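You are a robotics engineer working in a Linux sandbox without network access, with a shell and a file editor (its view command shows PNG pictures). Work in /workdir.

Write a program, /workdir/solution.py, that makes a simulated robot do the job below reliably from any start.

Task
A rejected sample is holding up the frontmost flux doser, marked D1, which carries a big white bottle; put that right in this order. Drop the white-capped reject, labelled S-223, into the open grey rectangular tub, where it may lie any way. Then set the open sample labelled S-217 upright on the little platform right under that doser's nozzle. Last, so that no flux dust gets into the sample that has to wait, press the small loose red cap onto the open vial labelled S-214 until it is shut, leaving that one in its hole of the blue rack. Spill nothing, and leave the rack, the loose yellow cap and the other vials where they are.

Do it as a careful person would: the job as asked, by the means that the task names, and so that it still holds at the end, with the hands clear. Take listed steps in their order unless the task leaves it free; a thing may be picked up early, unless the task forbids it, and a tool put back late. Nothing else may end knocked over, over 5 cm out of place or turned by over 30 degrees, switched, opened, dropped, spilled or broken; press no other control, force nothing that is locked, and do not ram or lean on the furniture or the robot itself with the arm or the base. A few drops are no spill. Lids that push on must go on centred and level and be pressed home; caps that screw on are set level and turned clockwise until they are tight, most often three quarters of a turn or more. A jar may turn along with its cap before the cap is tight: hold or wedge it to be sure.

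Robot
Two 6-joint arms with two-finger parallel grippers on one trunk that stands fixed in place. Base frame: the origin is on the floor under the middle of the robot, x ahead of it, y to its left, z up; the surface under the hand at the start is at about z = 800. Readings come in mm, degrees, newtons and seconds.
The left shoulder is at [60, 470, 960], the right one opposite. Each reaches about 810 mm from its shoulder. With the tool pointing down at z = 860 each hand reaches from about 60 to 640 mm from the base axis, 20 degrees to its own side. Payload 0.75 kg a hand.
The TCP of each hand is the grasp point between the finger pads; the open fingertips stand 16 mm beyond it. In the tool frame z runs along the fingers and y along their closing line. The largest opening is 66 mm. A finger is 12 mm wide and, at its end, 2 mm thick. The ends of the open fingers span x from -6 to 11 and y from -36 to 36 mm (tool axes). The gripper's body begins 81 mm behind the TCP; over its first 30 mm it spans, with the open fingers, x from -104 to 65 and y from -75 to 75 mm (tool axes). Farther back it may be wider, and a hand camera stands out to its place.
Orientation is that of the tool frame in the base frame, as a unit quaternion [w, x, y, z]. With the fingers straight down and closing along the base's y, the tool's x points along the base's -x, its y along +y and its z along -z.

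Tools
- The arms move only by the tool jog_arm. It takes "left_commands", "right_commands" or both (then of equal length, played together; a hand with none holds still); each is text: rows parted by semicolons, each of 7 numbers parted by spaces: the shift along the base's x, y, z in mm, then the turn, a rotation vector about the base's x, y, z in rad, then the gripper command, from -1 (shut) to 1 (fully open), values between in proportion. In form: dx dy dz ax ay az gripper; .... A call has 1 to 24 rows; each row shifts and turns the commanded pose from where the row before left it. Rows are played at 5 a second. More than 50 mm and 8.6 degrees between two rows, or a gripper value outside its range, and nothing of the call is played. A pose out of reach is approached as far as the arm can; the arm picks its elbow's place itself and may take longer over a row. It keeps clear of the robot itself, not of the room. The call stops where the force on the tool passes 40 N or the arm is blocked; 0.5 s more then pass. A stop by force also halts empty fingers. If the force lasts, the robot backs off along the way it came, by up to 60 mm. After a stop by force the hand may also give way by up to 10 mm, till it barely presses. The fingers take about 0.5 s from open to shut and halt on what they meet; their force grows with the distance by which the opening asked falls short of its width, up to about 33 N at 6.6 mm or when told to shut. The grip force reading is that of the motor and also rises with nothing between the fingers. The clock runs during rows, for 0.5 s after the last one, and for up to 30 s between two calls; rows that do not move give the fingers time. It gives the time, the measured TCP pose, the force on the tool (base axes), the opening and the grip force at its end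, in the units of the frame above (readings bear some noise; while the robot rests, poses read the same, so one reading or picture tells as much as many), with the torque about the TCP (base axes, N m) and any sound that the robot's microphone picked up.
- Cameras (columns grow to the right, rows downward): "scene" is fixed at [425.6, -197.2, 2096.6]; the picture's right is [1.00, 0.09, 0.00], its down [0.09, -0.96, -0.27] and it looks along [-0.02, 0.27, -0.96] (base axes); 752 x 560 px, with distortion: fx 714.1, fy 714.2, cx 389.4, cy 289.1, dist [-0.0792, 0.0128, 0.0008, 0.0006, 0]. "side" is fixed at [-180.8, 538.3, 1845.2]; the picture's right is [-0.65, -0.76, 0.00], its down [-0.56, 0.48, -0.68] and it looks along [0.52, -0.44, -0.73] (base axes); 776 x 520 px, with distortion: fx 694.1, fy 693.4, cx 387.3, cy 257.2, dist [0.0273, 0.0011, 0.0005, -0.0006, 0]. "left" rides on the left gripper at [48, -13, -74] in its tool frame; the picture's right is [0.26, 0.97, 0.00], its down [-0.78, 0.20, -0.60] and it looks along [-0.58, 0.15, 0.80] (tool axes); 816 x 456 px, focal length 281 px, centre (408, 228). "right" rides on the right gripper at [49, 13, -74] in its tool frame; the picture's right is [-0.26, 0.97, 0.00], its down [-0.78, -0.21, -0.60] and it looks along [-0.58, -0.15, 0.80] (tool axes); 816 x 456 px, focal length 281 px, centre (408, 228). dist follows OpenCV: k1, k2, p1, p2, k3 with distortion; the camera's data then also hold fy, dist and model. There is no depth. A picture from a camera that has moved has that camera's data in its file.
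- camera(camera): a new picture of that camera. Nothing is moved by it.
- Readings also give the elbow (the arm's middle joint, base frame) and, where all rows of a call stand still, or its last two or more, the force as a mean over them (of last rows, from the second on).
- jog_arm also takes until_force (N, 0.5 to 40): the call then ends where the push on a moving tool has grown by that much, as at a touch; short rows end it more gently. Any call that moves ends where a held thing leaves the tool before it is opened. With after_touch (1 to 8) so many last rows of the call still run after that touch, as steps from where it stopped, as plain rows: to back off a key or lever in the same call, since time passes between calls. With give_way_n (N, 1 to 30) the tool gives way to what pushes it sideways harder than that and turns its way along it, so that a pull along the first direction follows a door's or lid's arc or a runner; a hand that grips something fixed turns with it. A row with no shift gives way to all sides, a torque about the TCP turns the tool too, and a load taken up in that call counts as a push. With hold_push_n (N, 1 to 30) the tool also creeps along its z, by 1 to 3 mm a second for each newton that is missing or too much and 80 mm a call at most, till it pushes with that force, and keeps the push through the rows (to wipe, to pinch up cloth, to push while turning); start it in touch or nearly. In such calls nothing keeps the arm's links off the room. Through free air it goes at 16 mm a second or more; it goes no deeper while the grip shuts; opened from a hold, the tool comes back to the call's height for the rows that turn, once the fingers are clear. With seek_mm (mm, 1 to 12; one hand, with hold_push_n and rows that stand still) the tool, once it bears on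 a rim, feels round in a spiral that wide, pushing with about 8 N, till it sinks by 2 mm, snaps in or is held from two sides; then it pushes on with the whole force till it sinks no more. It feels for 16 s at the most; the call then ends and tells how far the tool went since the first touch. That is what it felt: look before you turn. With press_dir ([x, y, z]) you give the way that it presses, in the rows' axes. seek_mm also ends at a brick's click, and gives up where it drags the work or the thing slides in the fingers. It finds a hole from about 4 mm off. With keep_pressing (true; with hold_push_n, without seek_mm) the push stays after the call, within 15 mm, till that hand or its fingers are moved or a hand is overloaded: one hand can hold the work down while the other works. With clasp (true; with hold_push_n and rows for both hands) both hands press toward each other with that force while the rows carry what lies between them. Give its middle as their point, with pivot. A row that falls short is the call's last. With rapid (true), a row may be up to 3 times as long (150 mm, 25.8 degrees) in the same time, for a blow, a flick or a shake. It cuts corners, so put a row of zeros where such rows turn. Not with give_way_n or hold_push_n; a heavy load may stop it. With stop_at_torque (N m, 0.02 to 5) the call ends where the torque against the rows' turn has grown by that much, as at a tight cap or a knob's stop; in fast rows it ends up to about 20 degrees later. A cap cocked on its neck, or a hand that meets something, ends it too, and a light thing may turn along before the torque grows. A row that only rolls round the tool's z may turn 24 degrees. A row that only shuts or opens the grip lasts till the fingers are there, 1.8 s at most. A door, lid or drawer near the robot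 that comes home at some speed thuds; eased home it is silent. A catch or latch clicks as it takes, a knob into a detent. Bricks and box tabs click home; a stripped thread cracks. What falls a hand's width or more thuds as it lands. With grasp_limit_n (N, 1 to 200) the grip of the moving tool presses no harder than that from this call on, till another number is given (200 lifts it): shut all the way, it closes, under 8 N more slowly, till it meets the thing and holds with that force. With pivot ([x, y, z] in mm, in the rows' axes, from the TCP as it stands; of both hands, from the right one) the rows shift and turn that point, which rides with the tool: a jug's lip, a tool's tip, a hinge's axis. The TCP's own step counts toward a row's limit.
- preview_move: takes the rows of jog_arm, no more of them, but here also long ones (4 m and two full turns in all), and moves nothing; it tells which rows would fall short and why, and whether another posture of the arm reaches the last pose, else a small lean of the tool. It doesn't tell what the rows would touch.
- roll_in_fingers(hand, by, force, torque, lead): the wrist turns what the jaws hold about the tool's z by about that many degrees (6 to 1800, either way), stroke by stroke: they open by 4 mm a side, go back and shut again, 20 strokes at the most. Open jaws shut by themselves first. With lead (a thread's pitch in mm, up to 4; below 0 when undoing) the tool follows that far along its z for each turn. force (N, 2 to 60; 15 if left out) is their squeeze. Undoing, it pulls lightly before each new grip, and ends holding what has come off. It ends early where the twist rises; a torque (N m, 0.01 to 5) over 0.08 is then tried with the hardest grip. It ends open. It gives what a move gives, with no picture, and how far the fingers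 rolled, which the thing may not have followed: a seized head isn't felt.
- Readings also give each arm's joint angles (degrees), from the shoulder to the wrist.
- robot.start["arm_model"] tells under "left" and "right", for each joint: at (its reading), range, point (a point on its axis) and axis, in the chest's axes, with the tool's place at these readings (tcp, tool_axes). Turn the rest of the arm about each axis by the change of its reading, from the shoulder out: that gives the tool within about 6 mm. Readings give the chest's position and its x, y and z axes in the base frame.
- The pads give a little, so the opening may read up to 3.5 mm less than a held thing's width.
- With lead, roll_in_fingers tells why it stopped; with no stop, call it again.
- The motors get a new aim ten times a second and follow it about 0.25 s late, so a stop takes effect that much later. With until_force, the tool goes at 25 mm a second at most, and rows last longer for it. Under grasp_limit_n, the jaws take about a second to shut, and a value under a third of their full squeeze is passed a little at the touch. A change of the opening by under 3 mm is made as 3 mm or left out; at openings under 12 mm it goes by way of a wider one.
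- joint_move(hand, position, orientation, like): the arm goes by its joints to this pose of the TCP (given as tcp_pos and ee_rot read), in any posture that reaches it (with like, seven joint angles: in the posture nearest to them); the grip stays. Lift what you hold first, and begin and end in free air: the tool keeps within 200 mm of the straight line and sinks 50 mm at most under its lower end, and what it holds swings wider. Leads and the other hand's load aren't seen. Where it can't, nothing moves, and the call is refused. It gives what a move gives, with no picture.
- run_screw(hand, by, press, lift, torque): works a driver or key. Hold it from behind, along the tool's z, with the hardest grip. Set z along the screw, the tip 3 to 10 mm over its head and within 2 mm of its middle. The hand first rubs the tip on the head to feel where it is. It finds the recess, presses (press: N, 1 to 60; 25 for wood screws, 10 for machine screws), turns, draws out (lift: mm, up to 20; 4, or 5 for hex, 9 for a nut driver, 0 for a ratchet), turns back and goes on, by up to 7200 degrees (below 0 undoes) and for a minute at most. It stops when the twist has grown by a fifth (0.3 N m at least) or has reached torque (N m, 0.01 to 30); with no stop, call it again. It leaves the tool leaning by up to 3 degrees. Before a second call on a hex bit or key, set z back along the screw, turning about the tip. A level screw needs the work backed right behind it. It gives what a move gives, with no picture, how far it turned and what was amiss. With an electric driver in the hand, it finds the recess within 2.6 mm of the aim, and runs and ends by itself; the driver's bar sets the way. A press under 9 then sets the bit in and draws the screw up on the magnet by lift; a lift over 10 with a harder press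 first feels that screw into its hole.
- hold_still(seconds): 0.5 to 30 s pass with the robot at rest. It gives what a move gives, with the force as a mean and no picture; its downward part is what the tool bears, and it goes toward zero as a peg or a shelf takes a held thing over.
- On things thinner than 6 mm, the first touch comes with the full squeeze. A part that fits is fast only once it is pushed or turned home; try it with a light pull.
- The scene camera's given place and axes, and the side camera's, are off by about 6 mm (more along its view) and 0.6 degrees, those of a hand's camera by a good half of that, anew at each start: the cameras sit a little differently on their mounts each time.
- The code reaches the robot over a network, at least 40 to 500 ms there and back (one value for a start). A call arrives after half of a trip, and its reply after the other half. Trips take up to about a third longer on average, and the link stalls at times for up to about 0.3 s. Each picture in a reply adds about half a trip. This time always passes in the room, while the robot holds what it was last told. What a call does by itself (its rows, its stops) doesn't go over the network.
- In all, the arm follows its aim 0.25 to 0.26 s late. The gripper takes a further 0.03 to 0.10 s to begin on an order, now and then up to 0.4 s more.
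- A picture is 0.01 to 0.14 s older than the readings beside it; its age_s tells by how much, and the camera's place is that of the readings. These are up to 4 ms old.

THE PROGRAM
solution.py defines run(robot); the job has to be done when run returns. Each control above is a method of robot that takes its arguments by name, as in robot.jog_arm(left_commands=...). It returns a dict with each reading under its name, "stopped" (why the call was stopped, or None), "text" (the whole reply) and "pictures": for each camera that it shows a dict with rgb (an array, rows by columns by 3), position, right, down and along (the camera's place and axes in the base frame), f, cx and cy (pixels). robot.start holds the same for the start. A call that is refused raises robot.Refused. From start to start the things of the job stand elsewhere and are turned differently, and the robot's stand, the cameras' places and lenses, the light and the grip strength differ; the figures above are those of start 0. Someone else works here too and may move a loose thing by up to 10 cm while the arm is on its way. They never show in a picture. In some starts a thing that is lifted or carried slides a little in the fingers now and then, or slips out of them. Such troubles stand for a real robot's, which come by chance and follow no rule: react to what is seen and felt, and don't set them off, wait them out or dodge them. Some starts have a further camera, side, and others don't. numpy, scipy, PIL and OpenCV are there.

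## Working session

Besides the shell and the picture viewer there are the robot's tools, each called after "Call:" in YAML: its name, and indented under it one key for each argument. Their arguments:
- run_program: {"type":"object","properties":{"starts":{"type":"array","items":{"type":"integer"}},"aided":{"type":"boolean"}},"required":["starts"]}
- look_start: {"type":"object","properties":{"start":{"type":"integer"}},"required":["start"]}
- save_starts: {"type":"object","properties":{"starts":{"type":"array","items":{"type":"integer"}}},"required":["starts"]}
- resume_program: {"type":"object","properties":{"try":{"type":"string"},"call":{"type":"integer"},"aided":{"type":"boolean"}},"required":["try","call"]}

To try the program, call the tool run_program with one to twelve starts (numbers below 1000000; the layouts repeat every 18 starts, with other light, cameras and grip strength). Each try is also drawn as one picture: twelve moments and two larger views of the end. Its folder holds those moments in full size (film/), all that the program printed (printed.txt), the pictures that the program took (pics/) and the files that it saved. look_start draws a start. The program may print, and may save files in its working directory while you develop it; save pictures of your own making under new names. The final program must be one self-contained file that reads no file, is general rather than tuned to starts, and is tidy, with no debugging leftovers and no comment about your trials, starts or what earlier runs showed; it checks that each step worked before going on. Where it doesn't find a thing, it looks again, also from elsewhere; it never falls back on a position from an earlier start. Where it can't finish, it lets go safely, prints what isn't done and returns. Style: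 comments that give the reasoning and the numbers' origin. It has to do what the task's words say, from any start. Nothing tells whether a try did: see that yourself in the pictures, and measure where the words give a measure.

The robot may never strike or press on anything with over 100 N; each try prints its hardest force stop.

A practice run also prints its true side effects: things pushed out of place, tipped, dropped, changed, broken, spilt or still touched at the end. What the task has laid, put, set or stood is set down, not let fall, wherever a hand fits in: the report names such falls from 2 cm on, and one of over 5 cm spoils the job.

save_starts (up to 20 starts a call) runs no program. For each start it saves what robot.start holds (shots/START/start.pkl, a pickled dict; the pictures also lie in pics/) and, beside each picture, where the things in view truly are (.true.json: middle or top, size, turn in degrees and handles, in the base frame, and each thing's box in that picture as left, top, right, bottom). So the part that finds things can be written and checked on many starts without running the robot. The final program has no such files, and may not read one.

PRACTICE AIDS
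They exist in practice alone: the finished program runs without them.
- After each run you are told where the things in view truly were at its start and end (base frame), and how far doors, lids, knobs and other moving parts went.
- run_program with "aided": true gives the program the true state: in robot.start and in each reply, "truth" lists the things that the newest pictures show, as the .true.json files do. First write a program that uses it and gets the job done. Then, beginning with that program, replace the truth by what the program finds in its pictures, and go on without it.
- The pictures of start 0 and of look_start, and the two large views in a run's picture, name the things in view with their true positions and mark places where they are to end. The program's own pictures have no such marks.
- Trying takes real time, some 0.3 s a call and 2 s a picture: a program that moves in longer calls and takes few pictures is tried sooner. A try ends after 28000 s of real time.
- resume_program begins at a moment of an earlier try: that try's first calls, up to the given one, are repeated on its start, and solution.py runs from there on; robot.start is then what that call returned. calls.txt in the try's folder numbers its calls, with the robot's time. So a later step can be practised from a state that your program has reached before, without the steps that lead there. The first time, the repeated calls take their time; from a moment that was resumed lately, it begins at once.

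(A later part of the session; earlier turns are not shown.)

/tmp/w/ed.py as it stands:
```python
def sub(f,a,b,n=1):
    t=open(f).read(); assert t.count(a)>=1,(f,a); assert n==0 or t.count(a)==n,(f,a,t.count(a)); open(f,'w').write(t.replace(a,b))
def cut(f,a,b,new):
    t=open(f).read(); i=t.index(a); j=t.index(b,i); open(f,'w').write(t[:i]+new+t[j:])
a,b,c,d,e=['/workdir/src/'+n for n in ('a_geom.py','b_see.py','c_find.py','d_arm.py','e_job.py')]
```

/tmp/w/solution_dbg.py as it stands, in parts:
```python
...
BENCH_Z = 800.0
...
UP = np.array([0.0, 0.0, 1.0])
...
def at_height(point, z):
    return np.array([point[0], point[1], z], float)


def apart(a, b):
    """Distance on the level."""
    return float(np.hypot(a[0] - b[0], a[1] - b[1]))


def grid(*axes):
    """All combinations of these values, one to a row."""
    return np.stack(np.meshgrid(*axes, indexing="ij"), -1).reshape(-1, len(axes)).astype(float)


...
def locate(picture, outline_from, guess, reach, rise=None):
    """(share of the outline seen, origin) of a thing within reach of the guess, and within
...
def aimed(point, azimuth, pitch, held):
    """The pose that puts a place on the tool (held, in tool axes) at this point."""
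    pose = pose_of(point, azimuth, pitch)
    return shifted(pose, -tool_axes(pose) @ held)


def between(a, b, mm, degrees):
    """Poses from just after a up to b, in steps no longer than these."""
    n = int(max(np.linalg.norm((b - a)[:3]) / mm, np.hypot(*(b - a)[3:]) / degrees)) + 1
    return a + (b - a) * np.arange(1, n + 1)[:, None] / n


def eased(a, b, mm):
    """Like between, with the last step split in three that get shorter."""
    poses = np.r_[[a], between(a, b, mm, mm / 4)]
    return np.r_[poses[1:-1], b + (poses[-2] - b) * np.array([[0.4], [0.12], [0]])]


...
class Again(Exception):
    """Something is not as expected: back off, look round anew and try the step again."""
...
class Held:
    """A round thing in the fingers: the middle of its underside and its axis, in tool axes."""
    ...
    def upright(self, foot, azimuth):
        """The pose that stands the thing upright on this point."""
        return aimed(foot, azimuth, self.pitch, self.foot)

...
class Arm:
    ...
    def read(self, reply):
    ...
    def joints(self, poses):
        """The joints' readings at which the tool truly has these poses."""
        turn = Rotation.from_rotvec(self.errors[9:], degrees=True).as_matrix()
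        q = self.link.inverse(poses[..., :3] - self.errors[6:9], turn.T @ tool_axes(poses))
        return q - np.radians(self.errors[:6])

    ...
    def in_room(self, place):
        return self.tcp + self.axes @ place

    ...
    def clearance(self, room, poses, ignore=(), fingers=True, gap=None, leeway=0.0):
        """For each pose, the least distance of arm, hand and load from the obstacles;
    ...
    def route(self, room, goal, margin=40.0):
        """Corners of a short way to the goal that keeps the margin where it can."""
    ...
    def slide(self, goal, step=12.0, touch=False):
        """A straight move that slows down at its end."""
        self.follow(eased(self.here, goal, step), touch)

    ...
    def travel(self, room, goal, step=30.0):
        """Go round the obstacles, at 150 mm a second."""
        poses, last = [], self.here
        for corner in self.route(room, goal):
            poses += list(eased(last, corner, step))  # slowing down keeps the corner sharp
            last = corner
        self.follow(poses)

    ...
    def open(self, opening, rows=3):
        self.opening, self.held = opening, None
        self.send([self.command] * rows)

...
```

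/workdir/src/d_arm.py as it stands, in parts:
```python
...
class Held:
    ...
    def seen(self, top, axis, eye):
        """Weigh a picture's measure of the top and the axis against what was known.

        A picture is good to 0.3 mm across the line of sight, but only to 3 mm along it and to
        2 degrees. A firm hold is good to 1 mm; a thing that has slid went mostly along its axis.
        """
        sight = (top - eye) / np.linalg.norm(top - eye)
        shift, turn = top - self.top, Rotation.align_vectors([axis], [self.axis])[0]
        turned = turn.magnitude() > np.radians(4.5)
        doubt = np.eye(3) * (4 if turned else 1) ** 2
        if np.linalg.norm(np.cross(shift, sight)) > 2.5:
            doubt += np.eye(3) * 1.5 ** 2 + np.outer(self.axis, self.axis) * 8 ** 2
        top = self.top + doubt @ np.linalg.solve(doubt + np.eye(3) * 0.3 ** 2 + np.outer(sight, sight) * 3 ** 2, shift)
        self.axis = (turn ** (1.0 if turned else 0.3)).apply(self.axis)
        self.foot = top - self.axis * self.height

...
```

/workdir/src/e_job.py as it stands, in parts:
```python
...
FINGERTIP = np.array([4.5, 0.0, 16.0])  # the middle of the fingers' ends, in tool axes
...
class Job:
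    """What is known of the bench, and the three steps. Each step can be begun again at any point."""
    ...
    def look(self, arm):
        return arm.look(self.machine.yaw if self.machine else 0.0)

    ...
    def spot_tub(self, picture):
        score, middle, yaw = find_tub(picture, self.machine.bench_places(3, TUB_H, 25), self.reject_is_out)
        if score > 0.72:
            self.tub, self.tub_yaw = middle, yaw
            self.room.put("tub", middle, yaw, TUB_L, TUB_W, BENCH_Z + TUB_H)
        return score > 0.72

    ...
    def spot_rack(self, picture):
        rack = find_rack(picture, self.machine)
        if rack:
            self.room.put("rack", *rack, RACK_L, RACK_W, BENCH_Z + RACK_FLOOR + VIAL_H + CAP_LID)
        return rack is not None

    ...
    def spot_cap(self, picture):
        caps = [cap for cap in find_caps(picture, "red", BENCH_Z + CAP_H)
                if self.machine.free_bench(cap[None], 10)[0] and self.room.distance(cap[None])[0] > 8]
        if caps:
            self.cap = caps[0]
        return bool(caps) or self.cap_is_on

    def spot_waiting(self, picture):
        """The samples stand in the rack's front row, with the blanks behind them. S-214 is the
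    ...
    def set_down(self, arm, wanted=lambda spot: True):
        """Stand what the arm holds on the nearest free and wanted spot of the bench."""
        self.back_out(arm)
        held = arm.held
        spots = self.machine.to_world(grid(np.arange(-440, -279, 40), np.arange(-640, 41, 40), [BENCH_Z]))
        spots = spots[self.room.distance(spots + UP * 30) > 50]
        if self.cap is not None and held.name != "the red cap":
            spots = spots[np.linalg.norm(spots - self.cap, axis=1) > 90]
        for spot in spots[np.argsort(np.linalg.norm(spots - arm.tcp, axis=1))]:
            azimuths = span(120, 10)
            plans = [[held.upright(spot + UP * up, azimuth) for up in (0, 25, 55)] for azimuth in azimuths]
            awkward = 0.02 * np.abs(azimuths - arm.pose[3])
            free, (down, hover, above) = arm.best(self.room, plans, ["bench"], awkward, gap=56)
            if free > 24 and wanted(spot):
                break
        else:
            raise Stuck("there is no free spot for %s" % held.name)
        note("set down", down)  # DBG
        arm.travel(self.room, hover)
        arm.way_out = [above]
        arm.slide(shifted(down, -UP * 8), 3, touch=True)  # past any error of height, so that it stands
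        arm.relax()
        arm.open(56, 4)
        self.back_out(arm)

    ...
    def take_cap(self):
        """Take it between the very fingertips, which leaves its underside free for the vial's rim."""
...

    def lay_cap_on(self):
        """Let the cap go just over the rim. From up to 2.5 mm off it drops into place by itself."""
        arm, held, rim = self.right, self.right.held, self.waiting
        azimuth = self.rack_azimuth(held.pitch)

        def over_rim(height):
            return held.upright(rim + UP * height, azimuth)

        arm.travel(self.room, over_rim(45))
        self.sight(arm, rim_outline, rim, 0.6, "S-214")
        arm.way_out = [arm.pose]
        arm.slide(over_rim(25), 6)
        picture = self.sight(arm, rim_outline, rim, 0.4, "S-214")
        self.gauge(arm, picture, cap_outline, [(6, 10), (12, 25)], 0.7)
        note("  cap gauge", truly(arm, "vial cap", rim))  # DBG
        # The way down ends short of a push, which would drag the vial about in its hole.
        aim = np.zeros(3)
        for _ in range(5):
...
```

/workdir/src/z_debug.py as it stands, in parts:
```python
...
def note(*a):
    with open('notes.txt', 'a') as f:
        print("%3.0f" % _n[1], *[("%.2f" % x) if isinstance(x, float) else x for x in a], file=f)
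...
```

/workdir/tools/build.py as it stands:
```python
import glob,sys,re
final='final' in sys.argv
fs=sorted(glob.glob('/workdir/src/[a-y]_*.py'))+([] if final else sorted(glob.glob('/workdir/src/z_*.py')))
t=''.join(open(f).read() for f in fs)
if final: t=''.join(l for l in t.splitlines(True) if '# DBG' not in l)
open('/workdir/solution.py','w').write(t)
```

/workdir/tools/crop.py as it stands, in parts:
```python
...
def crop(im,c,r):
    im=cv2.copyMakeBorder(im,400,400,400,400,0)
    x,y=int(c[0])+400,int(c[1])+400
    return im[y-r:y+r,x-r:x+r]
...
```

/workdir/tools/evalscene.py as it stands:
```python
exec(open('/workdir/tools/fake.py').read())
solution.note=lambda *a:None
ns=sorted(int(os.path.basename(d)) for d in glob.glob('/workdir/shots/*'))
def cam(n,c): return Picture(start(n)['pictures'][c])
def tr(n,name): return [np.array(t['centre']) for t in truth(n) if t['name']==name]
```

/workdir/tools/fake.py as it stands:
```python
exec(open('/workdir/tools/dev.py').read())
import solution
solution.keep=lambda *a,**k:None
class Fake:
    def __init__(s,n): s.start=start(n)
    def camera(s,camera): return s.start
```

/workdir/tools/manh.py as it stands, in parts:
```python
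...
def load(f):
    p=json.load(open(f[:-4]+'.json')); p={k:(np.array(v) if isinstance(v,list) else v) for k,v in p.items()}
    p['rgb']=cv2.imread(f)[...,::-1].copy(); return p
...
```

```bash
cd /workdir; tail -16 runs/042_start313005/calls.txt | tr '\n' ';'; echo; ls runs/042_start313005/film; for r in runs/03[4-8]_* runs/04[12]_*; do grep -q "cap plan" $r/notes.txt && echo "$(basename $r) L$(( ${r##*start} % 18 )) $(grep -m1 'cap plan' $r/notes.txt | cut -d'[' -f2) $(sed -n '/cap in hand/,$p' $r/notes.txt | grep -m2 -E 'follow' | awk '{printf "%s ", $1}') $(sed -n '/cap in hand/,$p' $r/notes.txt | grep -m1 'rack plan' | cut -d'[' -f2) $(grep -c 'left the tool' $r/notes.txt)"; done | sort -k2,2 | awk '$6>=60 || $0 ~ /\] .* 5[3-9][0-9]\./' | cut -c1-140
```

```text
71 187.7 s jog_arm;72 188.8 s jog_arm;73 190.2 s jog_arm;74 191.9 s jog_arm;75 192.2 s camera;76 195.8 s jog_arm;77 200.0 s jog_arm;78 201.0 s joint_move;79 201.9 s joint_move;80 203.9 s jog_arm;81 209.1 s jog_arm;82 209.3 s camera;83 212.8 s jog_arm;84 217.5 s jog_arm;85 217.7 s camera;86 223.8 s jog_arm;
00_0s.png
01_20s.png
02_34s.png
03_53s.png
04_71s.png
05_88s.png
06_103s.png
07_124s.png
08_159s.png
09_183s.png
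10_209s.png
11_224s.png
035_start108828 L0 339.  -72.9 818.4  85.   65. ] 177 181   485.1 -141.2  877.4   44.5   64.4] 0
035_start104815 L1 352.1  22.  818.4  60.   65. ] 215 220  561.7 -78.2 877.4  45.2  64. ] 0
041_start302005 L1 331.1  21.6 818.4  60.   65. ] 225 229  538.5 -82.2 877.4  44.   64.2] 0
041_start305011 L1 354.4  21.9 818.4  60.   65. ] 220 224  564.6 -79.5 877.4  44.8  64.8] 0
035_start106822 L10 399.2 -23.4 818.4  60.   65. ] 153 157   477.6 -125.1  877.4   45.1   64.3] 0
034_start18013 L13  366.3 -172.3  818.4    0.    65. ] 264 268   571.7 -277.1  877.4   44.6   64.7] 0
037_start206041 L13  347.9 -165.   818.4    0.    65. ] 168 172   553.5 -265.6  877.4   45.6   64.9] 0
041_start300001 L13  343.  -168.9  818.4    0.    65. ] 171 176   547.3 -273.7  877.4   44.4   64.3] 0
041_start303007 L13  346.1 -165.7  818.4    0.    65. ] 182 187   549.5 -268.   877.4   45.1   64.3] 0
041_start306013 L13  357.4 -168.5  818.4    0.    65. ] 174 178   564.  -274.   877.4   44.7   64.3] 0
037_start207050 L14  355.  -174.1  818.4   90.    65. ] 180 183   433.5 -276.6  877.4   44.7   64.6] 0
042_start319010 L14  349.9 -170.3  818.4   90.    65. ] 166 170   427.8 -272.4  877.4   44.9   64.6] 0
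037_start208059 L15 360.  -74.1 818.4  90.   65. ] 152 157   562.4 -176.1  877.4   44.6   65. ] 1
038_start208059 L15 360.  -74.  818.4  90.   65. ] 154 158   562.1 -175.5  877.4   44.6   65. ] 0
042_start311001 L15 371.3 -61.2 818.4  90.   65. ] 162 167   573.2 -162.6  877.4   44.9   64.6] 0
042_start321011 L17  353.  -161.8  818.4   90.    65. ] 175 179   471.3 -265.   877.4   44.4   64.6] 0
034_start18003 L3  360.7 -169.2  818.4   90.    65. ] 230 235   552.2 -273.6  877.4   43.9   64.6] 0
037_start201009 L3  341.7 -173.7  818.4   90.    65. ] 180 184   530.9 -273.8  877.4   44.7   64.8] 0
042_start313005 L3  355.5 -174.4  818.4   90.    65. ] 196 200   544.8 -275.4  877.4   44.6   64.6] 1
037_start203012 L8 336.4 -74.9 818.4  90.   65. ] 195 199   454.5 -177.9  877.4   44.5   64.5] 0
```

```bash
cd /tmp/w; cat > t10.py <<'E'
exec(open('/workdir/tools/evalscene.py').read())
import glob,pickle
d=pickle.load(open(sorted(glob.glob('/workdir/runs/042_start313005/k*take_cap.pkl'))[-1],'rb'))
job=Job(Fake(3)); arm=job.right
p=job.first_view
job.spot_tub(p); job.spot_rack(p); job.spot_waiting(p); job.spot_cap(p)
print(job.cap, job.waiting)
start=aimed(at_height(job.cap,BENCH_Z+70),90,65,FINGERTIP)
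arm.q=arm.joints(start); arm.command=arm.q.copy(); arm.pose=start; arm.gap=35.6; arm.opening=0
arm.held=Held('cap',36.6,7.8,d['held'][0],d['held'][1])
goal=arm.held.upright(job.waiting+UP*45,44.6)
way=arm.route(job.room,goal); print(way)
poses=[];last=arm.here
for c in way: poses+=list(eased(last,c,30)); last=c
for pose in poses: print(pose,np.degrees(arm.joints(pose)),'%.0f'%arm.clearance(job.room,pose[None])[0])
E
python3 t10.py
```

```text
[ 350.9 -195.6  807.8] [ 546.9 -298.1  866. ]
[array([ 469.8, -285.9,  925.8,   57.2,   64.6]), array([ 545.1, -299.8,  930.1,   44.6,   64.6])]
[ 370.7 -212.9  893.    84.5   64.9] [ 29.8  19.9 105.5  30.1  43.6 -74.9] 43
[ 390.5 -227.5  899.5   79.1   64.9] [ 26.9  19.8 104.1  29.   43.8 -71.2] 64
[ 410.3 -242.1  906.1   73.6   64.8] [ 24.2  20.  102.4  27.7  44.1 -67.3] 62
[ 430.1 -256.7  912.7   68.2   64.7] [ 21.6  20.3 100.4  26.3  44.3 -63.1] 52
[ 450.  -271.3  919.3   62.7   64.6] [ 19.3  21.   98.1  24.8  44.7 -58.7] 54
[ 461.8 -280.1  923.2   59.4   64.6] [ 18.   21.5  96.6  23.7  44.9 -55.9] 51
[ 467.4 -284.2  925.    57.9   64.6] [ 17.4  21.7  95.8  23.2  45.  -54.6] 48
[ 469.8 -285.9  925.8   57.2   64.6] [ 17.1  21.8  95.5  23.   45.1 -54. ] 47
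[ 494.9 -290.6  927.2   53.    64.6] [ 16.2  24.9  90.8  21.2  45.5 -49.3] 40
[ 520.  -295.2  928.7   48.8   64.6] [ 15.3  28.   85.7  19.2  46.2 -44.4] 41
[ 535.1 -298.   929.5   46.3   64.6] [ 14.8  30.   82.5  17.9  46.8 -41.4] 42
[ 542.1 -299.3  929.9   45.1   64.6] [ 14.6  31.   81.   17.3  47.1 -39.9] 42
[ 545.1 -299.8  930.1   44.6   64.6] [ 14.5  31.4  80.3  17.   47.3 -39.3] 42
```

```bash
cd /workdir; cat > solution.py <<'E'
def run(robot):
    r = robot.start
    print([l for l in r["text"].splitlines() if "right_tcp" in l or "right_finger" in l or "stop" in l or "heard" in l or "time" in l])
E
```

```text
(no output)
```

Call:
resume_program:
  try: "042_start313005"
  call: 77

```text
start 313005: the program ran to its end; ended at 200 s after 0 calls; force stops 0; side effects: none; picture: runs/043_start313005/film.png
truly, at the start (base frame, mm): rejected sample vial middle [706.0, 220.0, 1026.0], turned -90.0 degrees; reject tub middle [350.0, -71.0, 856.0], turned -57.0 degrees; sample vial middle [401.0, 72.0, 831.0], turned -36.0 degrees; first doser stand top [706.0, 220.0, 995.0], turned -90.0 degrees; sample vial middle [546.0, -272.0, 835.0], turned -90.0 degrees; front mixer cup middle [481.0, 333.0, 1206.0], turned to 0.0 degrees (shut 0.0, open 360.0); front clamp shoe middle [471.0, 353.0, 1273.0], slid to -0.0 (shut 0.0, open 4.0); front mixer clamp middle [471.0, 334.0, 1268.0], turned to 0.0 degrees (shut 0.0, open 155.0); vial cap middle [350.0, -170.0, 804.0], turned -90.0 degrees; rear mixer button middle [529.0, -174.0, 856.0], slid to -0.0 (shut 0.0, open 4.0); front mixer button middle [529.0, -126.0, 856.0], slid to -0.0 (shut 0.0, open 4.0); dose button middle [529.0, -78.0, 856.0], slid to -0.0 (shut 0.0, open 4.0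)
truly, at the end (base frame, mm): rejected sample vial middle [351.0, -76.0, 835.0], turned 156.0 degrees; reject tub middle [350.0, -71.0, 856.0], turned -57.0 degrees; sample vial middle [707.0, 221.0, 1026.0], turned 2.0 degrees; first doser stand top [706.0, 220.0, 995.0], turned -90.0 degrees; sample vial middle [546.0, -272.0, 835.0], turned -90.0 degrees; vial cap middle [546.0, -356.0, 865.0], turned -90.0 degrees; blank vial middle [588.0, -272.0, 835.0], turned -90.0 degrees; blank vial middle [588.0, -314.0, 835.0], turned -90.0 degrees; rear mixer button middle [529.0, -174.0, 856.0], slid to -0.0 (shut 0.0, open 4.0); small vial rack middle [567.0, -335.0, 821.0], turned -90.0 degrees; dosed sample vial middle [546.0, -356.0, 835.0], turned -90.0 degrees; emergency stop button middle [610.0, -170.0, 874.0], slid to 0.0 (shut 0.0, open 8.0); vial cap middle [608.0, -229.0, 806.0], turned 148.0 degrees; front mixer button middle [529.0, -126.0, 856.0], slid to -0.0 (shut 0.0, open 4.0); steel sample cup middle [695.0, -290.0, 820.0], turned -90.0 degrees; dose button middle [529.0, -78.0, 856.0], slid to -0.0 (shut 0.0, open 4.0)
truly, parts that move: front mixer cup turns from 0 (shut) to 360 (open) degrees: 0 at the start, 0 to 0 on the way, 0 at the end; front clamp shoe slides from 0 (shut) to 4 (open) mm: -0 at the start, -0 to -0 on the way, -0 at the end; front mixer clamp turns from 0 (shut) to 155 (open) degrees: 0 at the start, 0 to 0 on the way, 0 at the end; rear mixer button slides from 0 (shut) to 4 (open) mm: -0 at the start, -0 to -0 on the way, -0 at the end; front mixer button slides from 0 (shut) to 4 (open) mm: -0 at the start, -0 to -0 on the way, -0 at the end; dose button slides from 0 (shut) to 4 (open) mm: -0 at the start, -0 to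 -0 on the way, -0 at the end; reset switch turns from 0 (shut) to 60 (open) degrees: 60 at the start, 60 to 60 on the way, 60 at the end; extraction switch turns from 0 (shut) to 60 (open) degrees: 60 at the start, 60 to 60 on the way, 60 at the end
['time_s: 200.0', 'right_tcp_pos: [538.7, -272.2, 926.3]', 'right_finger_gap: 0.0', 'heard: thud', 'stopped in row 16 (right hand): the held thing left the tool; the commanded pose is now the measured one']
```

```bash
cd /workdir; cat > solution.py <<'E'
from PIL import Image
def run(robot):
    def show(tag, r):
        print(tag, r["time_s"], r["right_tcp_pos"], r["right_finger_gap"], r["right_gripper_force"], r["right_wrist_force"], r.get("stopped"))
    def pic(n):
        Image.fromarray(robot.camera(camera="right")["pictures"]["right"]["rgb"]).save("own_%d.png" % n)
    show("start", robot.start); pic(0)
    legs = [(39.6, -29.2, 13.1, -0.19)] * 3 + [(25, -4.7, 1.4, -0.073)] * 3
    for k, (x, y, z, a) in enumerate(legs):
        r = robot.jog_arm(right_commands=";".join(["%f %f %f 0 0 %f -1" % (x / 2, y / 2, z / 2, a / 2)] * 2))
        show("move", r); pic(1 + k)
        if r["stopped"]: break
E
```

```text
(no output)
```

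Call:
resume_program:
  try: "042_start313005"
  call: 76

```text
start 313005: the program ran to its end; ended at 207 s after 13 calls; force stops 0; side effects: sample/cap is still touched; picture: runs/044_start313005/film.png
truly, at the start (base frame, mm): rejected sample vial middle [706.0, 220.0, 1026.0], turned -90.0 degrees; reject tub middle [350.0, -71.0, 856.0], turned -57.0 degrees; sample vial middle [401.0, 72.0, 831.0], turned -36.0 degrees; first doser stand top [706.0, 220.0, 995.0], turned -90.0 degrees; sample vial middle [546.0, -272.0, 835.0], turned -90.0 degrees; front mixer cup middle [481.0, 333.0, 1206.0], turned to 0.0 degrees (shut 0.0, open 360.0); front clamp shoe middle [471.0, 353.0, 1273.0], slid to -0.0 (shut 0.0, open 4.0); front mixer clamp middle [471.0, 334.0, 1268.0], turned to 0.0 degrees (shut 0.0, open 155.0); vial cap middle [350.0, -170.0, 804.0], turned -90.0 degrees; rear mixer button middle [529.0, -174.0, 856.0], slid to -0.0 (shut 0.0, open 4.0); front mixer button middle [529.0, -126.0, 856.0], slid to -0.0 (shut 0.0, open 4.0); dose button middle [529.0, -78.0, 856.0], slid to -0.0 (shut 0.0, open 4.0)
truly, at the end (base frame, mm): rejected sample vial middle [351.0, -76.0, 835.0], turned 156.0 degrees; reject tub middle [350.0, -71.0, 856.0], turned -57.0 degrees; sample vial middle [707.0, 221.0, 1026.0], turned 2.0 degrees; first doser stand top [706.0, 220.0, 995.0], turned -90.0 degrees; sample vial middle [546.0, -272.0, 835.0], turned -90.0 degrees; vial cap middle [547.0, -272.0, 923.0], turned -134.0 degrees; vial cap middle [546.0, -356.0, 865.0], turned -90.0 degrees; blank vial middle [588.0, -272.0, 835.0], turned -90.0 degrees; blank vial middle [588.0, -314.0, 835.0], turned -90.0 degrees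; rear mixer button middle [529.0, -174.0, 856.0], slid to -0.0 (shut 0.0, open 4.0); small vial rack middle [567.0, -335.0, 821.0], turned -90.0 degrees; dosed sample vial middle [546.0, -356.0, 835.0], turned -90.0 degrees; emergency stop button middle [610.0, -170.0, 874.0], slid to 0.0 (shut 0.0, open 8.0); front mixer button middle [529.0, -126.0, 856.0], slid to -0.0 (shut 0.0, open 4.0); steel sample cup middle [695.0, -290.0, 820.0], turned -90.0 degrees; dose button middle [529.0, -78.0, 856.0], slid to -0.0 (shut 0.0, open 4.0)
truly, parts that move: front mixer cup turns from 0 (shut) to 360 (open) degrees: 0 at the start, 0 to 0 on the way, 0 at the end; front clamp shoe slides from 0 (shut) to 4 (open) mm: -0 at the start, -0 to -0 on the way, -0 at the end; front mixer clamp turns from 0 (shut) to 155 (open) degrees: 0 at the start, 0 to 0 on the way, 0 at the end; rear mixer button slides from 0 (shut) to 4 (open) mm: -0 at the start, -0 to -0 on the way, -0 at the end; front mixer button slides from 0 (shut) to 4 (open) mm: -0 at the start, -0 to -0 on the way, -0 at the end; dose button slides from 0 (shut) to 4 (open) mm: -0 at the start, -0 to -0 on the way, -0 at the end; reset switch turns from 0 (shut) to 60 (open) degrees: 60 at the start, 60 to 60 on the way, 60 at the end; extraction switch turns from 0 (shut) to 60 (open) degrees: 60 at the start, 60 to 60 on the way, 60 at the end
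start 195.8 [348.7, -172.1, 884.7] 35.6 25.3 [1.9, 0.0, -9.1] None
move 197.6 [385.8, -200.6, 894.3] 35.6 25.0 [0.4, -0.2, -9.3] None
move 199.5 [427.4, -229.7, 911.9] 35.4 24.9 [-4.6, -1.4, -7.3] None
move 201.3 [467.7, -257.1, 935.4] 35.4 24.2 [-13.3, -5.1, -1.9] None
move 203.3 [492.8, -262.0, 936.2] 35.4 24.8 [-15.1, -4.4, -2.5] None
move 205.1 [518.2, -266.9, 937.2] 35.4 25.0 [-16.4, -4.8, -2.9] None
move 207.0 [543.4, -271.8, 939.1] 35.1 24.2 [-16.2, -4.9, -2.1] None
```

```bash
cd /workdir; python3 -c "
from PIL import Image
W=Image.new('RGB',(1400,720))
for k,n in enumerate((0,2,3,4,5,6)):
    a=Image.open('runs/044_start313005/own_%d.png'%n).crop((300,60,533,240)).resize((466,360),Image.LANCZOS); W.paste(a,(k%3*466,k//3*360))
W.save('view/a.png')"
```

```text
(no output)
```

View /workdir/view/a.png

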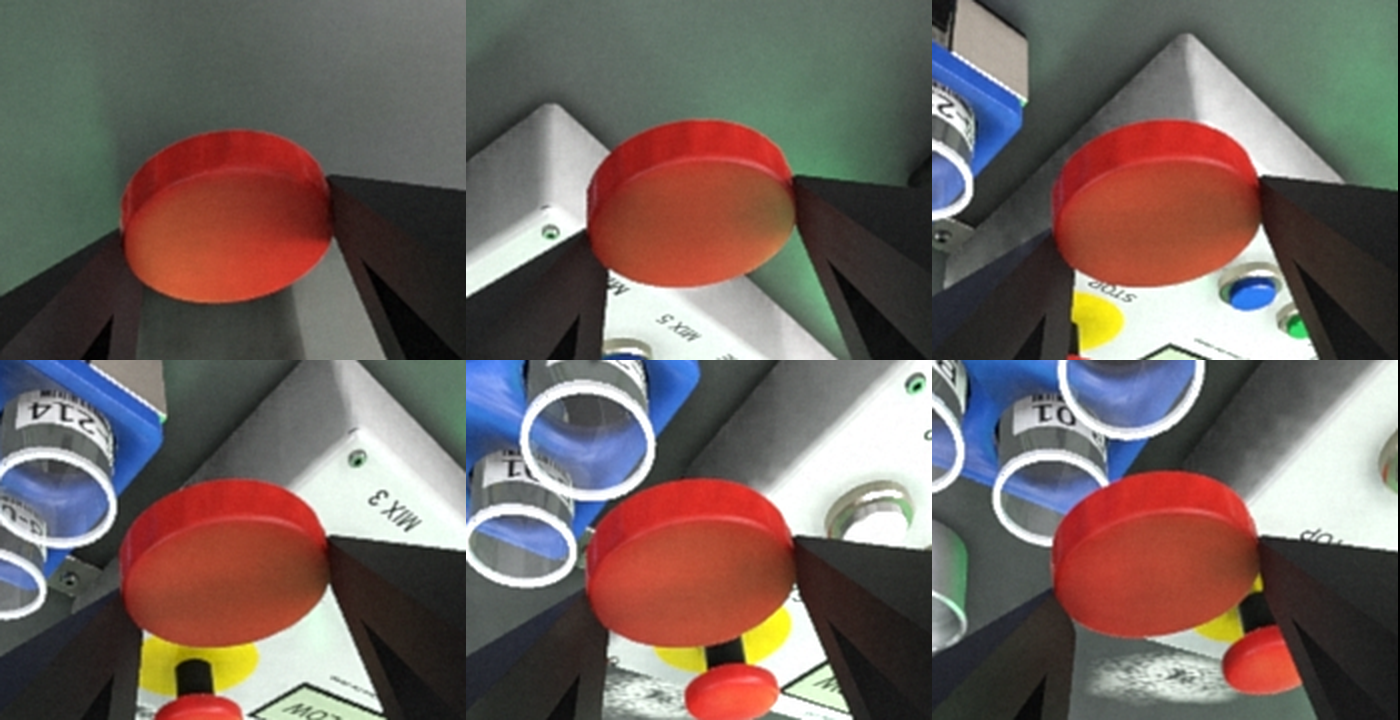

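```bash
cd /tmp/w; cp /tmp/w/solution_dbg.py /tmp/w/sol_old.py; (cd /workdir; python3 tools/build.py); cat > t11.py <<'E'
exec(open('/workdir/tools/evalscene.py').read())
import glob,pickle
from PIL import Image
def red_stats(path):
    a=np.array(Image.open(path).convert('RGB')).astype(float)[100:230,330:490]
    m=(a[...,0]>1.6*a[...,1])&(a[...,0]>70)&(a[...,0]>1.8*a[...,2])
    n,l,st,c=cv2.connectedComponentsWithStats(m.astype(np.uint8)); k=1+st[1:,4].argmax()
    ys,xs=np.nonzero(l==k)
    top=np.mean([ys[xs==x].min() for x in range(int(c[k][0])-8,int(c[k][0])+9)]); bot=np.mean([ys[xs==x].max() for x in range(int(c[k][0])-18,int(c[k][0])-2)])
    return 'top %.1f bottom %.1f left %d right %d'%(top+100,bot+100,xs.min()+330,xs.max()+330)
for r in ('044_start313005','039_start208059'):
    print(r)
    for f in sorted(glob.glob('/workdir/runs/%s/own_*.png'%r)): print('  ',f[-9:],red_stats(f))
E
python3 t11.py; cd /workdir; for r in runs/042_*; do echo "$(basename $r) L$(( ${r##*start} % 18 )) m6=$(( ${r##*start} % 6 )) $(grep -m1 'cap in hand' $r/notes.txt | sed -E 's/.*hand//; s/F.*//') | $(sed -n '/cap in hand/,$p' $r/notes.txt | grep -m1 ' gauge [01]' | sed -E 's/.*gauge//') | vial: $(sed -n '1,/cap in hand/p' $r/notes.txt | grep ' gauge [01]' | sed -E 's/.*top//; s/lean.*//' | tr -d '\n' | tr -s ' ')"; done | cut -c1-230
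```

```text
044_start313005
   own_0.png top 125.4 bottom 210.9 left 361 right 465
   own_1.png top 125.5 bottom 209.3 left 361 right 466
   own_2.png top 120.4 bottom 201.8 left 360 right 463
   own_3.png top 120.2 bottom 201.9 left 360 right 463
   own_4.png top 119.4 bottom 202.1 left 359 right 463
   own_5.png top 118.7 bottom 201.9 left 359 right 464
   own_6.png top 115.2 bottom 197.8 left 360 right 462
039_start208059
   own_0.png top 129.4 bottom 215.6 left 347 right 455
   own_1.png top 129.3 bottom 215.8 left 347 right 455
   own_2.png top 126.3 bottom 211.8 left 347 right 453
   own_3.png top 123.7 bottom 210.6 left 347 right 455
   own_4.png top 124.2 bottom 209.7 left 348 right 453
   own_5.png top 123.9 bottom 210.5 left 347 right 455
042_start310000 L4 m6=4  [ 3.   0.  10.8] 0.94 [ 4.5  0.2 10.4]  |  0.79 top [-0.5 -1.6  1.8] lean -0.02 | vial:  [ 0.2 0.2 -0. ] [ 0. -0. -0.6] [-0.7 0.1 0.9] 
042_start311001 L15 m6=3  [ 3.3 -0.  10.9] 0.88 [ 3.9 -0.4 10.7]  |  0.83 top [0.6 0.8 0.3] lean 1.97 | vial:  [ 1.9 0.6 -1.2] [ 1.1 -0.2 -0.7] [ 0.8 -0.2 -0.8] [ 0.3 0. -0.5] 
042_start312002 L8 m6=2  [ 3.4  0.  10.8] 0.95 [ 3.2 -0.1 10.9]  |  0.81 top [ 1.   0.4 -0.8] lean 1.58 | vial:  [ 1.1 -0.7 -1.7] [-0.4 -0. 0.2] [ 0.9 0. -1.1] 
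042_start313005 L3 m6=3  [ 2.6 -0.  11.3] 0.94 [ 2.5 -0.5 11. ]  |  | vial:  [ 1. -0. -1.] [ 1. 0.1 -0.5] [ 0.5 -0.2 -0.4] [ 0.2 0.1 -0.3] 
042_start314004 L12 m6=0  [ 1.9  0.  11.3] 0.96 [ 2.8 -0.4 11.6]  |  0.79 top [ 0.1  0.4 -0.6] lean 0.79 | vial:  [ 0.6 0.5 -0.1] [ 0.6 -0.2 -0.7] [ 0.3 0.3 -0.3] [ 0.4 -0.4 -0.5] 
042_start315005 L5 m6=5  [ 2.6  0.  11.2] 0.94 [ 4.  -0.1 11.2]  |  0.89 top [-0.1  0.1  0.3] lean 1.56 | vial:  [ 1.5 0.2 -0.8] [ 0. 0.4 -0.1] [-0.1 -0.3 0.1] 
042_start316006 L16 m6=4  [ 2.5  0.  10.8] 0.98 [ 2.5 -0.1 11.6]  |  0.83 top [ 0.4  0.2 -0.7] lean 1.64 | vial:  [ 0.6 0.2 -1.3] [ 0.7 -0.3 -1. ] [ 1. -0.3 -0.8] 
042_start317007 L9 m6=3  [ 2.2  0.  11.6] 0.97 [ 2.7 -0.5 11.8]  |  0.88 top [-0.1 -0.8  1.7] lean -0.00 | vial:  [1. 1.2 0.9] [ 0.1 0.2 -0.3] [0.3 0. 0. ] [ 0.2 0.2 -0.1] 
042_start318008 L2 m6=2  [ 5.7  0.  13.2] 0.94 [ 7.2 -0.4 14. ]  |  0.93 top [ 0.1 -0.3  0.5] lean -0.44 | vial:  [ 0.2 -0.7 -2.4] [-0.4 0.2 0.4] [-0.1 0.1 0.2] 
042_start319010 L14 m6=2  [ 2.6  0.  11. ] 0.92 [ 3.  -0.  11.2]  |  0.81 top [ 0.5 -0.5  1. ] lean -0.07 | vial:  [ 2.2 0.3 -3.4] [0.1 0. 0.7] [-0.5 0.3 -0.1] 
042_start320010 L6 m6=0  [ 3.1  0.  11. ] 0.97 [ 3.1 -0.5 12.1]  |  0.87 top [ 0.7  0.1 -0.8] lean 1.44 | vial:  [ 0.1 0.6 -1.3] [-1.6 1. 1.3] [ 2.1 -0.9 -1.4] 
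042_start321011 L17 m6=5  [ 2.7 -0.  11.1] 0.95 [ 2.1 -0.5 11.3]  |  0.85 top [ 0.   0.6 -0.4] lean 1.82 | vial:  [-0.8 0.3 -0.7] [-0. -0.1 0.2] [-0.1 0.3 0.4] 
```

```bash
cd /workdir; grep -n "cap in hand" -A2 runs/042_start311001/notes.txt | cut -c1-110; awk '$2>155 && $2<168' runs/042_start311001/calls.txt | tr '\n' ';'; cat > solution.py <<'E'
import numpy as np, cv2
def where(robot):
    a = robot.camera(camera="right")["pictures"]["right"]["rgb"].astype(float)[90:240, 320:500]
    m = (a[..., 0] > 1.6 * a[..., 1]) & (a[..., 0] > 60) & (a[..., 0] > 1.8 * a[..., 2])
    n, l, st, c = cv2.connectedComponentsWithStats(m.astype(np.uint8))
    if n < 2: return None
    k = 1 + st[1:, 4].argmax(); ys, xs = np.nonzero(l == k)
    return round(90 + np.mean([ys[xs == x].min() for x in range(int(c[k][0]) - 8, int(c[k][0]) + 9)]), 1)
def run(robot):
    out = [(where(robot), robot.start["right_finger_gap"], robot.start["right_gripper_force"])]
    for k in range(16):
        s = 1 if k % 2 == 0 else -1
        r = robot.jog_arm(right_commands=";".join(["%f %f %f 0 0 %f -1" % (s * 22, -s * 13, s * 7, -s * 0.098)] * 8))
        out.append((where(robot), r["right_finger_gap"]))
        if r["stopped"]: print(r["stopped"]); break
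    print(out)
E
```

```text
140:158   cap in hand [ 3.3 -0.  10.9] 0.88 [ 3.9 -0.4 10.7] F [-1.2 -1.4  0.7]
141-162     follow right [371.3 -61.2 886.4  90.   65. ] err [ 0.1 -0.2  0.4] F [-0.8  0.6 -9.1] gap 35.40
142-162 rack plan 41.11 [ 573.2 -162.6  877.4   44.9   64.6]
67 155.2 s jog_arm;68 156.7 s jog_arm;69 158.4 s jog_arm;70 158.6 s camera;71 162.2 s jog_arm;72 166.6 s jog_arm;73 166.8 s camera;
```

Call:
resume_program:
  try: "042_start311001"
  call: 71

```text
start 311001: the program ran to its end; ended at 205 s after 33 calls; force stops 0; side effects: sample/cap is still touched; picture: runs/045_start311001/film.png
truly, at the start (base frame, mm): rejected sample vial middle [706.0, 320.0, 1026.0], turned -90.0 degrees; reject tub middle [360.0, 1.0, 856.0], turned -179.0 degrees; sample vial middle [287.0, 85.0, 831.0], turned 75.0 degrees; first doser stand top [706.0, 320.0, 995.0], turned -90.0 degrees; sample vial middle [555.0, -172.0, 835.0], turned -90.0 degrees; front mixer cup middle [481.0, 433.0, 1206.0], turned to 0.0 degrees (shut 0.0, open 360.0); front mixer clamp middle [471.0, 434.0, 1268.0], turned to 0.0 degrees (shut 0.0, open 155.0); vial cap middle [350.0, -300.0, 804.0], turned -90.0 degrees; jar lid middle [569.0, -475.0, 859.0], turned -90.0 degrees; jar lid middle [569.0, -390.0, 859.0], turned -90.0 degrees; reset switch middle [521.0, 278.0, 860.0], turned to 60.0 degrees (shut 0.0, open 60.0); limestone jar middle [569.0, -475.0, 831.0], turned -90.0 degrees; iron ore jar middle [569.0, -390.0, 831.0], turned -90.0 degrees; vial cap middle [555.0, -256.0, 865.0], turned -90.0 degrees; vial cap middle [706.0, 320.0, 1056.0], turned -90.0 degrees
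truly, at the end (base frame, mm): rejected sample vial middle [358.0, -5.0, 835.0], turned 157.0 degrees; reject tub middle [360.0, 1.0, 856.0], turned -179.0 degrees; sample vial middle [706.0, 319.0, 1026.0], turned -172.0 degrees; first doser stand top [706.0, 320.0, 995.0], turned -90.0 degrees; sample vial middle [555.0, -172.0, 835.0], turned -90.0 degrees; vial cap middle [354.0, -69.0, 880.0], turned -89.0 degrees; vial cap middle [358.0, -5.0, 865.0], turned 157.0 degrees; rear mixer button middle [529.0, -74.0, 856.0], slid to -0.0 (shut 0.0, open 4.0); front mixer button middle [529.0, -26.0, 856.0], slid to -0.0 (shut 0.0, open 4.0); dose button middle [529.0, 22.0, 856.0], slid to -0.0 (shut 0.0, open 4.0); grams dial middle [529.0, 78.0, 860.0], turned to 0.0 degrees (shut 0.0, open 100.0); vial cap middle [350.0, -300.0, 804.0], turned -90.0 degrees; emergency stop button middle [610.0, -70.0, 874.0], slid to 0.0 (shut 0.0, open 8.0); vial drawer middle [387.0, 46.0, 662.0], slid to 0.0 (shut 0.0, open 400.0); blank vial middle [597.0, -172.0, 835.0], turned -90.0 degrees; vial cap middle [555.0, -256.0, 865.0], turned -90.0 degrees
truly, parts that move: front mixer cup turns from 0 (shut) to 360 (open) degrees: 0 at the start, 0 to 0 on the way, 0 at the end; front mixer clamp turns from 0 (shut) to 155 (open) degrees: 0 at the start, 0 to 0 on the way, 0 at the end; reset switch turns from 0 (shut) to 60 (open) degrees: 60 at the start, 60 to 60 on the way, 60 at the end; main switch turns from 0 (shut) to 90 (open) degrees: 90 at the start, 90 to 90 on the way, 90 at the end; extraction switch turns from 0 (shut) to 60 (open) degrees: 60 at the start, 60 to 60 on the way, 60 at the end; doser dial turns from 0 (shut) to 135 (open) degrees: 0 at the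 start, 0 to 0 on the way, 0 at the end; grams dial turns from 0 (shut) to 100 (open) degrees: 0 at the start, 0 to 0 on the way, 0 at the end; dose button slides from 0 (shut) to 4 (open) mm: -0 at the start, -0 to -0 on the way, -0 at the end
[(np.float64(139.4), 35.4, 33.0), (np.float64(138.2), 35.4), (np.float64(138.9), 35.4), (np.float64(138.2), 35.4), (np.float64(138.8), 35.2), (np.float64(138.1), 35.2), (np.float64(138.6), 35.2), (np.float64(137.5), 35.2), (np.float64(138.2), 35.2), (np.float64(137.2), 35.2), (np.float64(137.6), 35.2), (np.float64(137.1), 35.2), (np.float64(137.6), 35.2), (np.float64(137.0), 35.2), (np.float64(137.2), 35.2), (np.float64(136.4), 35.2), (np.float64(137.2), 35.2)]
```

```bash
cd /workdir; python3 - <<'E'
s=open('solution.py').read()
s=s[:s.index('def run')]+'''def run(robot):
    robot.jog_arm(right_commands=";".join(["0 0 0 0 0 0 0.35"] * 2))
    r = robot.jog_arm(right_commands=";".join(["0 0 0 0 0 0 -1"] * 8), grasp_limit_n=10)
    out = [(float(where(robot)), r["right_finger_gap"], r["right_gripper_force"])]
    r = robot.jog_arm(right_commands=";".join(["0 0 12 0 0 0 -1"] * 7))
    out.append((float(where(robot)), r["right_finger_gap"]))
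    for k in range(24):
        s = 1 if k // 4 % 2 == 0 else -1
        r = robot.jog_arm(right_commands=";".join(["%f %f %f 0 0 %f -1" % (s * 22, -s * 13, s * 7, -s * 0.098)] * 2))
        if r["stopped"]: print(r["stopped"]); break
        out.append((float(where(robot)), r["right_finger_gap"]))
    print(out)
'''
open('solution.py','w').write(s)
E
```

```text
(no output)
```

Call:
resume_program:
  try: "042_start313005"
  call: 72

```text
start 313005: the program ran to its end; ended at 220 s after 34 calls; force stops 0; side effects: none; picture: runs/046_start313005/film.png
truly, at the start (base frame, mm): rejected sample vial middle [706.0, 220.0, 1026.0], turned -90.0 degrees; reject tub middle [350.0, -71.0, 856.0], turned -57.0 degrees; sample vial middle [401.0, 72.0, 831.0], turned -36.0 degrees; first doser stand top [706.0, 220.0, 995.0], turned -90.0 degrees; sample vial middle [546.0, -272.0, 835.0], turned -90.0 degrees; front mixer cup middle [481.0, 333.0, 1206.0], turned to 0.0 degrees (shut 0.0, open 360.0); front clamp shoe middle [471.0, 353.0, 1273.0], slid to -0.0 (shut 0.0, open 4.0); front mixer clamp middle [471.0, 334.0, 1268.0], turned to 0.0 degrees (shut 0.0, open 155.0); vial cap middle [350.0, -170.0, 804.0], turned -90.0 degrees; rear mixer button middle [529.0, -174.0, 856.0], slid to -0.0 (shut 0.0, open 4.0); front mixer button middle [529.0, -126.0, 856.0], slid to -0.0 (shut 0.0, open 4.0); dose button middle [529.0, -78.0, 856.0], slid to -0.0 (shut 0.0, open 4.0)
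truly, at the end (base frame, mm): rejected sample vial middle [351.0, -76.0, 835.0], turned 156.0 degrees; reject tub middle [350.0, -71.0, 856.0], turned -57.0 degrees; sample vial middle [707.0, 221.0, 1026.0], turned 2.0 degrees; first doser stand top [706.0, 220.0, 995.0], turned -90.0 degrees; sample vial middle [546.0, -272.0, 835.0], turned -90.0 degrees; vial cap middle [408.0, -176.0, 804.0], turned -109.0 degrees; vial cap middle [351.0, -76.0, 865.0], turned 156.0 degrees; rear mixer button middle [529.0, -174.0, 856.0], slid to -0.0 (shut 0.0, open 4.0); front mixer button middle [529.0, -126.0, 856.0], slid to -0.0 (shut 0.0, open 4.0); dose button middle [529.0, -78.0, 856.0], slid to -0.0 (shut 0.0, open 4.0); emergency stop button middle [610.0, -170.0, 874.0], slid to 0.0 (shut 0.0, open 8.0); blank vial middle [588.0, -272.0, 835.0], turned -90.0 degrees; grams dial middle [529.0, -22.0, 860.0], turned to 0.0 degrees (shut 0.0, open 100.0); vial cap middle [546.0, -356.0, 865.0], turned -90.0 degrees; dosed sample vial middle [546.0, -356.0, 835.0], turned -90.0 degrees; small vial rack middle [567.0, -335.0, 821.0], turned -90.0 degrees
truly, parts that move: front mixer cup turns from 0 (shut) to 360 (open) degrees: 0 at the start, 0 to 0 on the way, 0 at the end; front clamp shoe slides from 0 (shut) to 4 (open) mm: -0 at the start, -0 to -0 on the way, -0 at the end; front mixer clamp turns from 0 (shut) to 155 (open) degrees: 0 at the start, 0 to 0 on the way, 0 at the end; rear mixer button slides from 0 (shut) to 4 (open) mm: -0 at the start, -0 to -0 on the way, -0 at the end; front mixer button slides from 0 (shut) to 4 (open) mm: -0 at the start, -0 to -0 on the way, -0 at the end; dose button slides from 0 (shut) to 4 (open) mm: -0 at the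 start, -0 to -0 on the way, -0 at the end; reset switch turns from 0 (shut) to 60 (open) degrees: 60 at the start, 60 to 60 on the way, 60 at the end; extraction switch turns from 0 (shut) to 60 (open) degrees: 60 at the start, 60 to 60 on the way, 60 at the end
stopped in row 2 (right hand): the held thing left the tool; the commanded pose is now the measured one
[(124.7, 35.9, 9.6), (123.4, 35.9), (118.3, 35.9), (118.2, 35.9), (119.2, 35.9), (111.4, 35.4), (112.9, 35.4), (112.6, 35.4), (112.8, 35.4), (112.0, 35.4), (112.7, 35.4), (112.5, 35.4), (113.5, 35.4), (111.2, 35.4), (112.4, 35.4), (112.5, 35.4)]
```

```bash
cd /workdir; cat > /tmp/w/p3.py <<'E'
exec(open('/tmp/w/ed.py').read())
sub(e,'''    def lay_cap_on(self):
''','''    def cap_has_slid(self):
        """A slide down the fingers shows across the line of sight, where a picture is good to 0.5 mm."""
        arm = self.right
        picture, expected = self.look(arm), arm.in_room(arm.held.top)
        share, top = locate(picture, cap_outline, expected, 7)
        level = picture.pos + (top - picture.pos) * apart(expected, picture.pos) / apart(top, picture.pos)
        note("  watch", share, "slid %.1f" % (expected - level)[2], top - expected)  # DBG
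        return share > 0.6 and level[2] < expected[2] - 1.6

    def carry_cap(self, goal):
        """The fingertips overlap it by only 5 mm, and it must not fall among the vials. So it is
        watched on its way, and if it slides while the bench is nearer than the goal, taken anew."""
        arm = self.right
        for corner in arm.route(self.room, goal):
            for pose in between(arm.here, corner, 50, 20):
                if apart(arm.tcp, goal) > 45 and self.cap_has_slid():
                    self.set_down(arm)
                    raise Again("the red cap slides out of the fingers")
                arm.slide(pose, 25)

    def lay_cap_on(self):
''')
sub(e,'''        arm.travel(self.room, over_rim(45))
''','''        self.carry_cap(over_rim(45))
''')
sub(e,'''grid(np.arange(-440, -279, 40), np.arange(-640, 41, 40), [BENCH_Z]))''','''grid(np.arange(-440, -199, 30), np.arange(-560, 41, 30), [BENCH_Z]))''')
sub(d,'''        2 degrees. A firm hold is good to 1 mm; a thing that has slid went mostly along its axis.
''','''        2 degrees. A firm hold is good to 1 mm; what slides in it goes mostly along its upright axis.
''')
sub(d,'''        doubt = np.eye(3) * (4 if turned else 1) ** 2
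''','''        doubt = np.eye(3) * (4 if turned else 1) ** 2 + np.outer(self.axis, self.axis) * 2 ** 2
''')
E
python3 /tmp/w/p3.py; python3 tools/build.py; sed -n '/cap in hand/,$p' runs/042_start320010/notes.txt | grep -vE "fingers|picture|fix |press|cap gauge|settled|turn" | cut -c1-130 | head -34
```

```text
148   cap in hand [ 3.1  0.  11. ] 0.97 [ 3.1 -0.5 12.1] F [-2.2 -5.5 -0.1]
152     follow right [347.5 -69.5 886.4  15.   65. ] err [-2.1  1.6 -0.7] F [-0.5 -1.2 -9.6] gap 35.60
152 rack plan 57.34 [ 428.8 -174.   877.4   45.1   64.5]
156     follow right [ 428.7 -173.3  931.    45.1   64.5] err [-2.4 -1.2 -0.1] F [-1.1  0.7  5.6] gap 35.60
156   sight S-214 1.00 [1.6 0.8 0.3] reach 16
158     follow right [ 428.7 -173.3  911.    45.1   64.5] err [-0.1  0.3  0. ] F [-0.4  0.7  5.5] gap 35.60
158   sight S-214 0.72 [-0.  -0.1  0.1] reach 7
158   gauge 0.87 top [ 0.7  0.1 -0.8] lean 1.44
158     held [ 3.3 -0.5 12.1] 64.09
160     follow right [ 428.8 -173.2  893.1   45.1   64.1] err [ 1.8 -0.3  1.3] F [1.6 0.9 6.7] gap 35.60
164       trim 3 err [ 1.1 -0.1 -0.1]
168       trim 3 err [-1.  -0.5 -0.8]
171       trim 3 err [-0.2  0.2 -0.5]
173     follow right [ 428.8 -173.2  886.1   45.1   64.1] err [-0.8 -0.4 -1.1] F [0.6 1.3 7.5] gap 35.60
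173  down [-0.8 -0.4 -1.1]  
178     follow right [ 428.8 -173.2  911.1   45.1   64.1] err [-0.5 -0.1  1.1] F [  1.1   0.8 -10.2] gap 43.50
178   cap lies 0.71 [-3.2 -2.5  4.5] 
182     follow right [ 426.2 -176.3  891.5   45.1   64.1] err [-0.5  0.8 -0.9] F [0.5 2.1 7. ] gap 49.60
185     follow right [ 426.2 -176.3  880.5   45.1   64.1] err [-0.8 -0.7 -0.5] F [-0.2 -0.6  7.4] gap 49.60
187 AGAIN the cap lies askew 50.40 35.60
191     follow right [ 431.1 -171.7  939.    45.1   64.1] err [ 1.2 -0.8  0.3] F [ -0.3  -1.8 -11. ] gap 35.60
196     follow right [ 286.8 -520.  1150.     0.    64.1] err [-3.5 -1.   2.6] F [ -5.5   5.2 -12.7] gap 35.60
196 survey: missing [] tub [411.8  70.6 912. ] 32.00 sample [321.5 184.4 862. ] cap [350.1 -68.8 807.8] waiting [ 430.8 -173.2  86
196 rack plan 60.35 [ 428.8 -175.3  877.4   45.1   64.1]
203     follow right [ 428.  -176.   927.7   45.1   64.1] err [-0.4 -1.  -2.9] F [-11.  -10.3  -0.2] gap 35.60
203   sight S-214 0.99 [ 0.1 -0.1 -0.2] reach 7
205     follow right [ 428.  -176.   907.7   45.1   64.1] err [-4.3  3.6 -1. ] F [2.5 2.3 8.1] gap 35.60
205   sight S-214 0.76 [-0.2  0.2  0. ] reach 7
205   gauge 0.86 top [-1.6 -0.9  1.4] lean -8.62
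205     held [-0.9 -0.8 10.5] 72.73
208     follow right [ 427.5 -175.4  890.5   45.1   72.7] err [-1.7  1.9 -1.3] F [-12.9 -11.   -1.3] gap 35.60
212       trim 3 err [ 0.6 -2.  -2.1]
216       trim 3 err [-0.6 -0.3  0.9]
218     follow right [ 427.5 -175.4  883.5   45.1   72.7] err [-0.6  0.9  1. ] F [2.1 1.7 4.9] gap 35.60
```

```bash
cd /workdir; awk '$2>166 && $2<179' runs/042_start320010/calls.txt | tr '\n' ';'; cat > solution.py <<'E'
def run(robot):
    def show(tag, r):
        print(tag, r["right_tcp_pos"], r["right_finger_gap"], r["right_wrist_force"], [(t["name"][:6], t["centre"], t["tilt"]) for t in r["truth"] if t["name"] in ("vial cap", "sample vial") and abs(t["centre"][0] - 430) + abs(t["centre"][1] + 172) < 25])
    r = robot.camera(camera="right"); r2 = robot.jog_arm(right_commands="0 0 0 0 0 0 -1"); show("still", r2)
    for k in range(2):
        show("open", robot.jog_arm(right_commands=";".join(["0 0 0 0 0 0 0.3333"] * 2)))
E
```

```text
78 167.7 s jog_arm;79 171.3 s jog_arm;80 173.3 s jog_arm;81 175.8 s jog_arm;82 178.1 s jog_arm;83 178.2 s camera;
```

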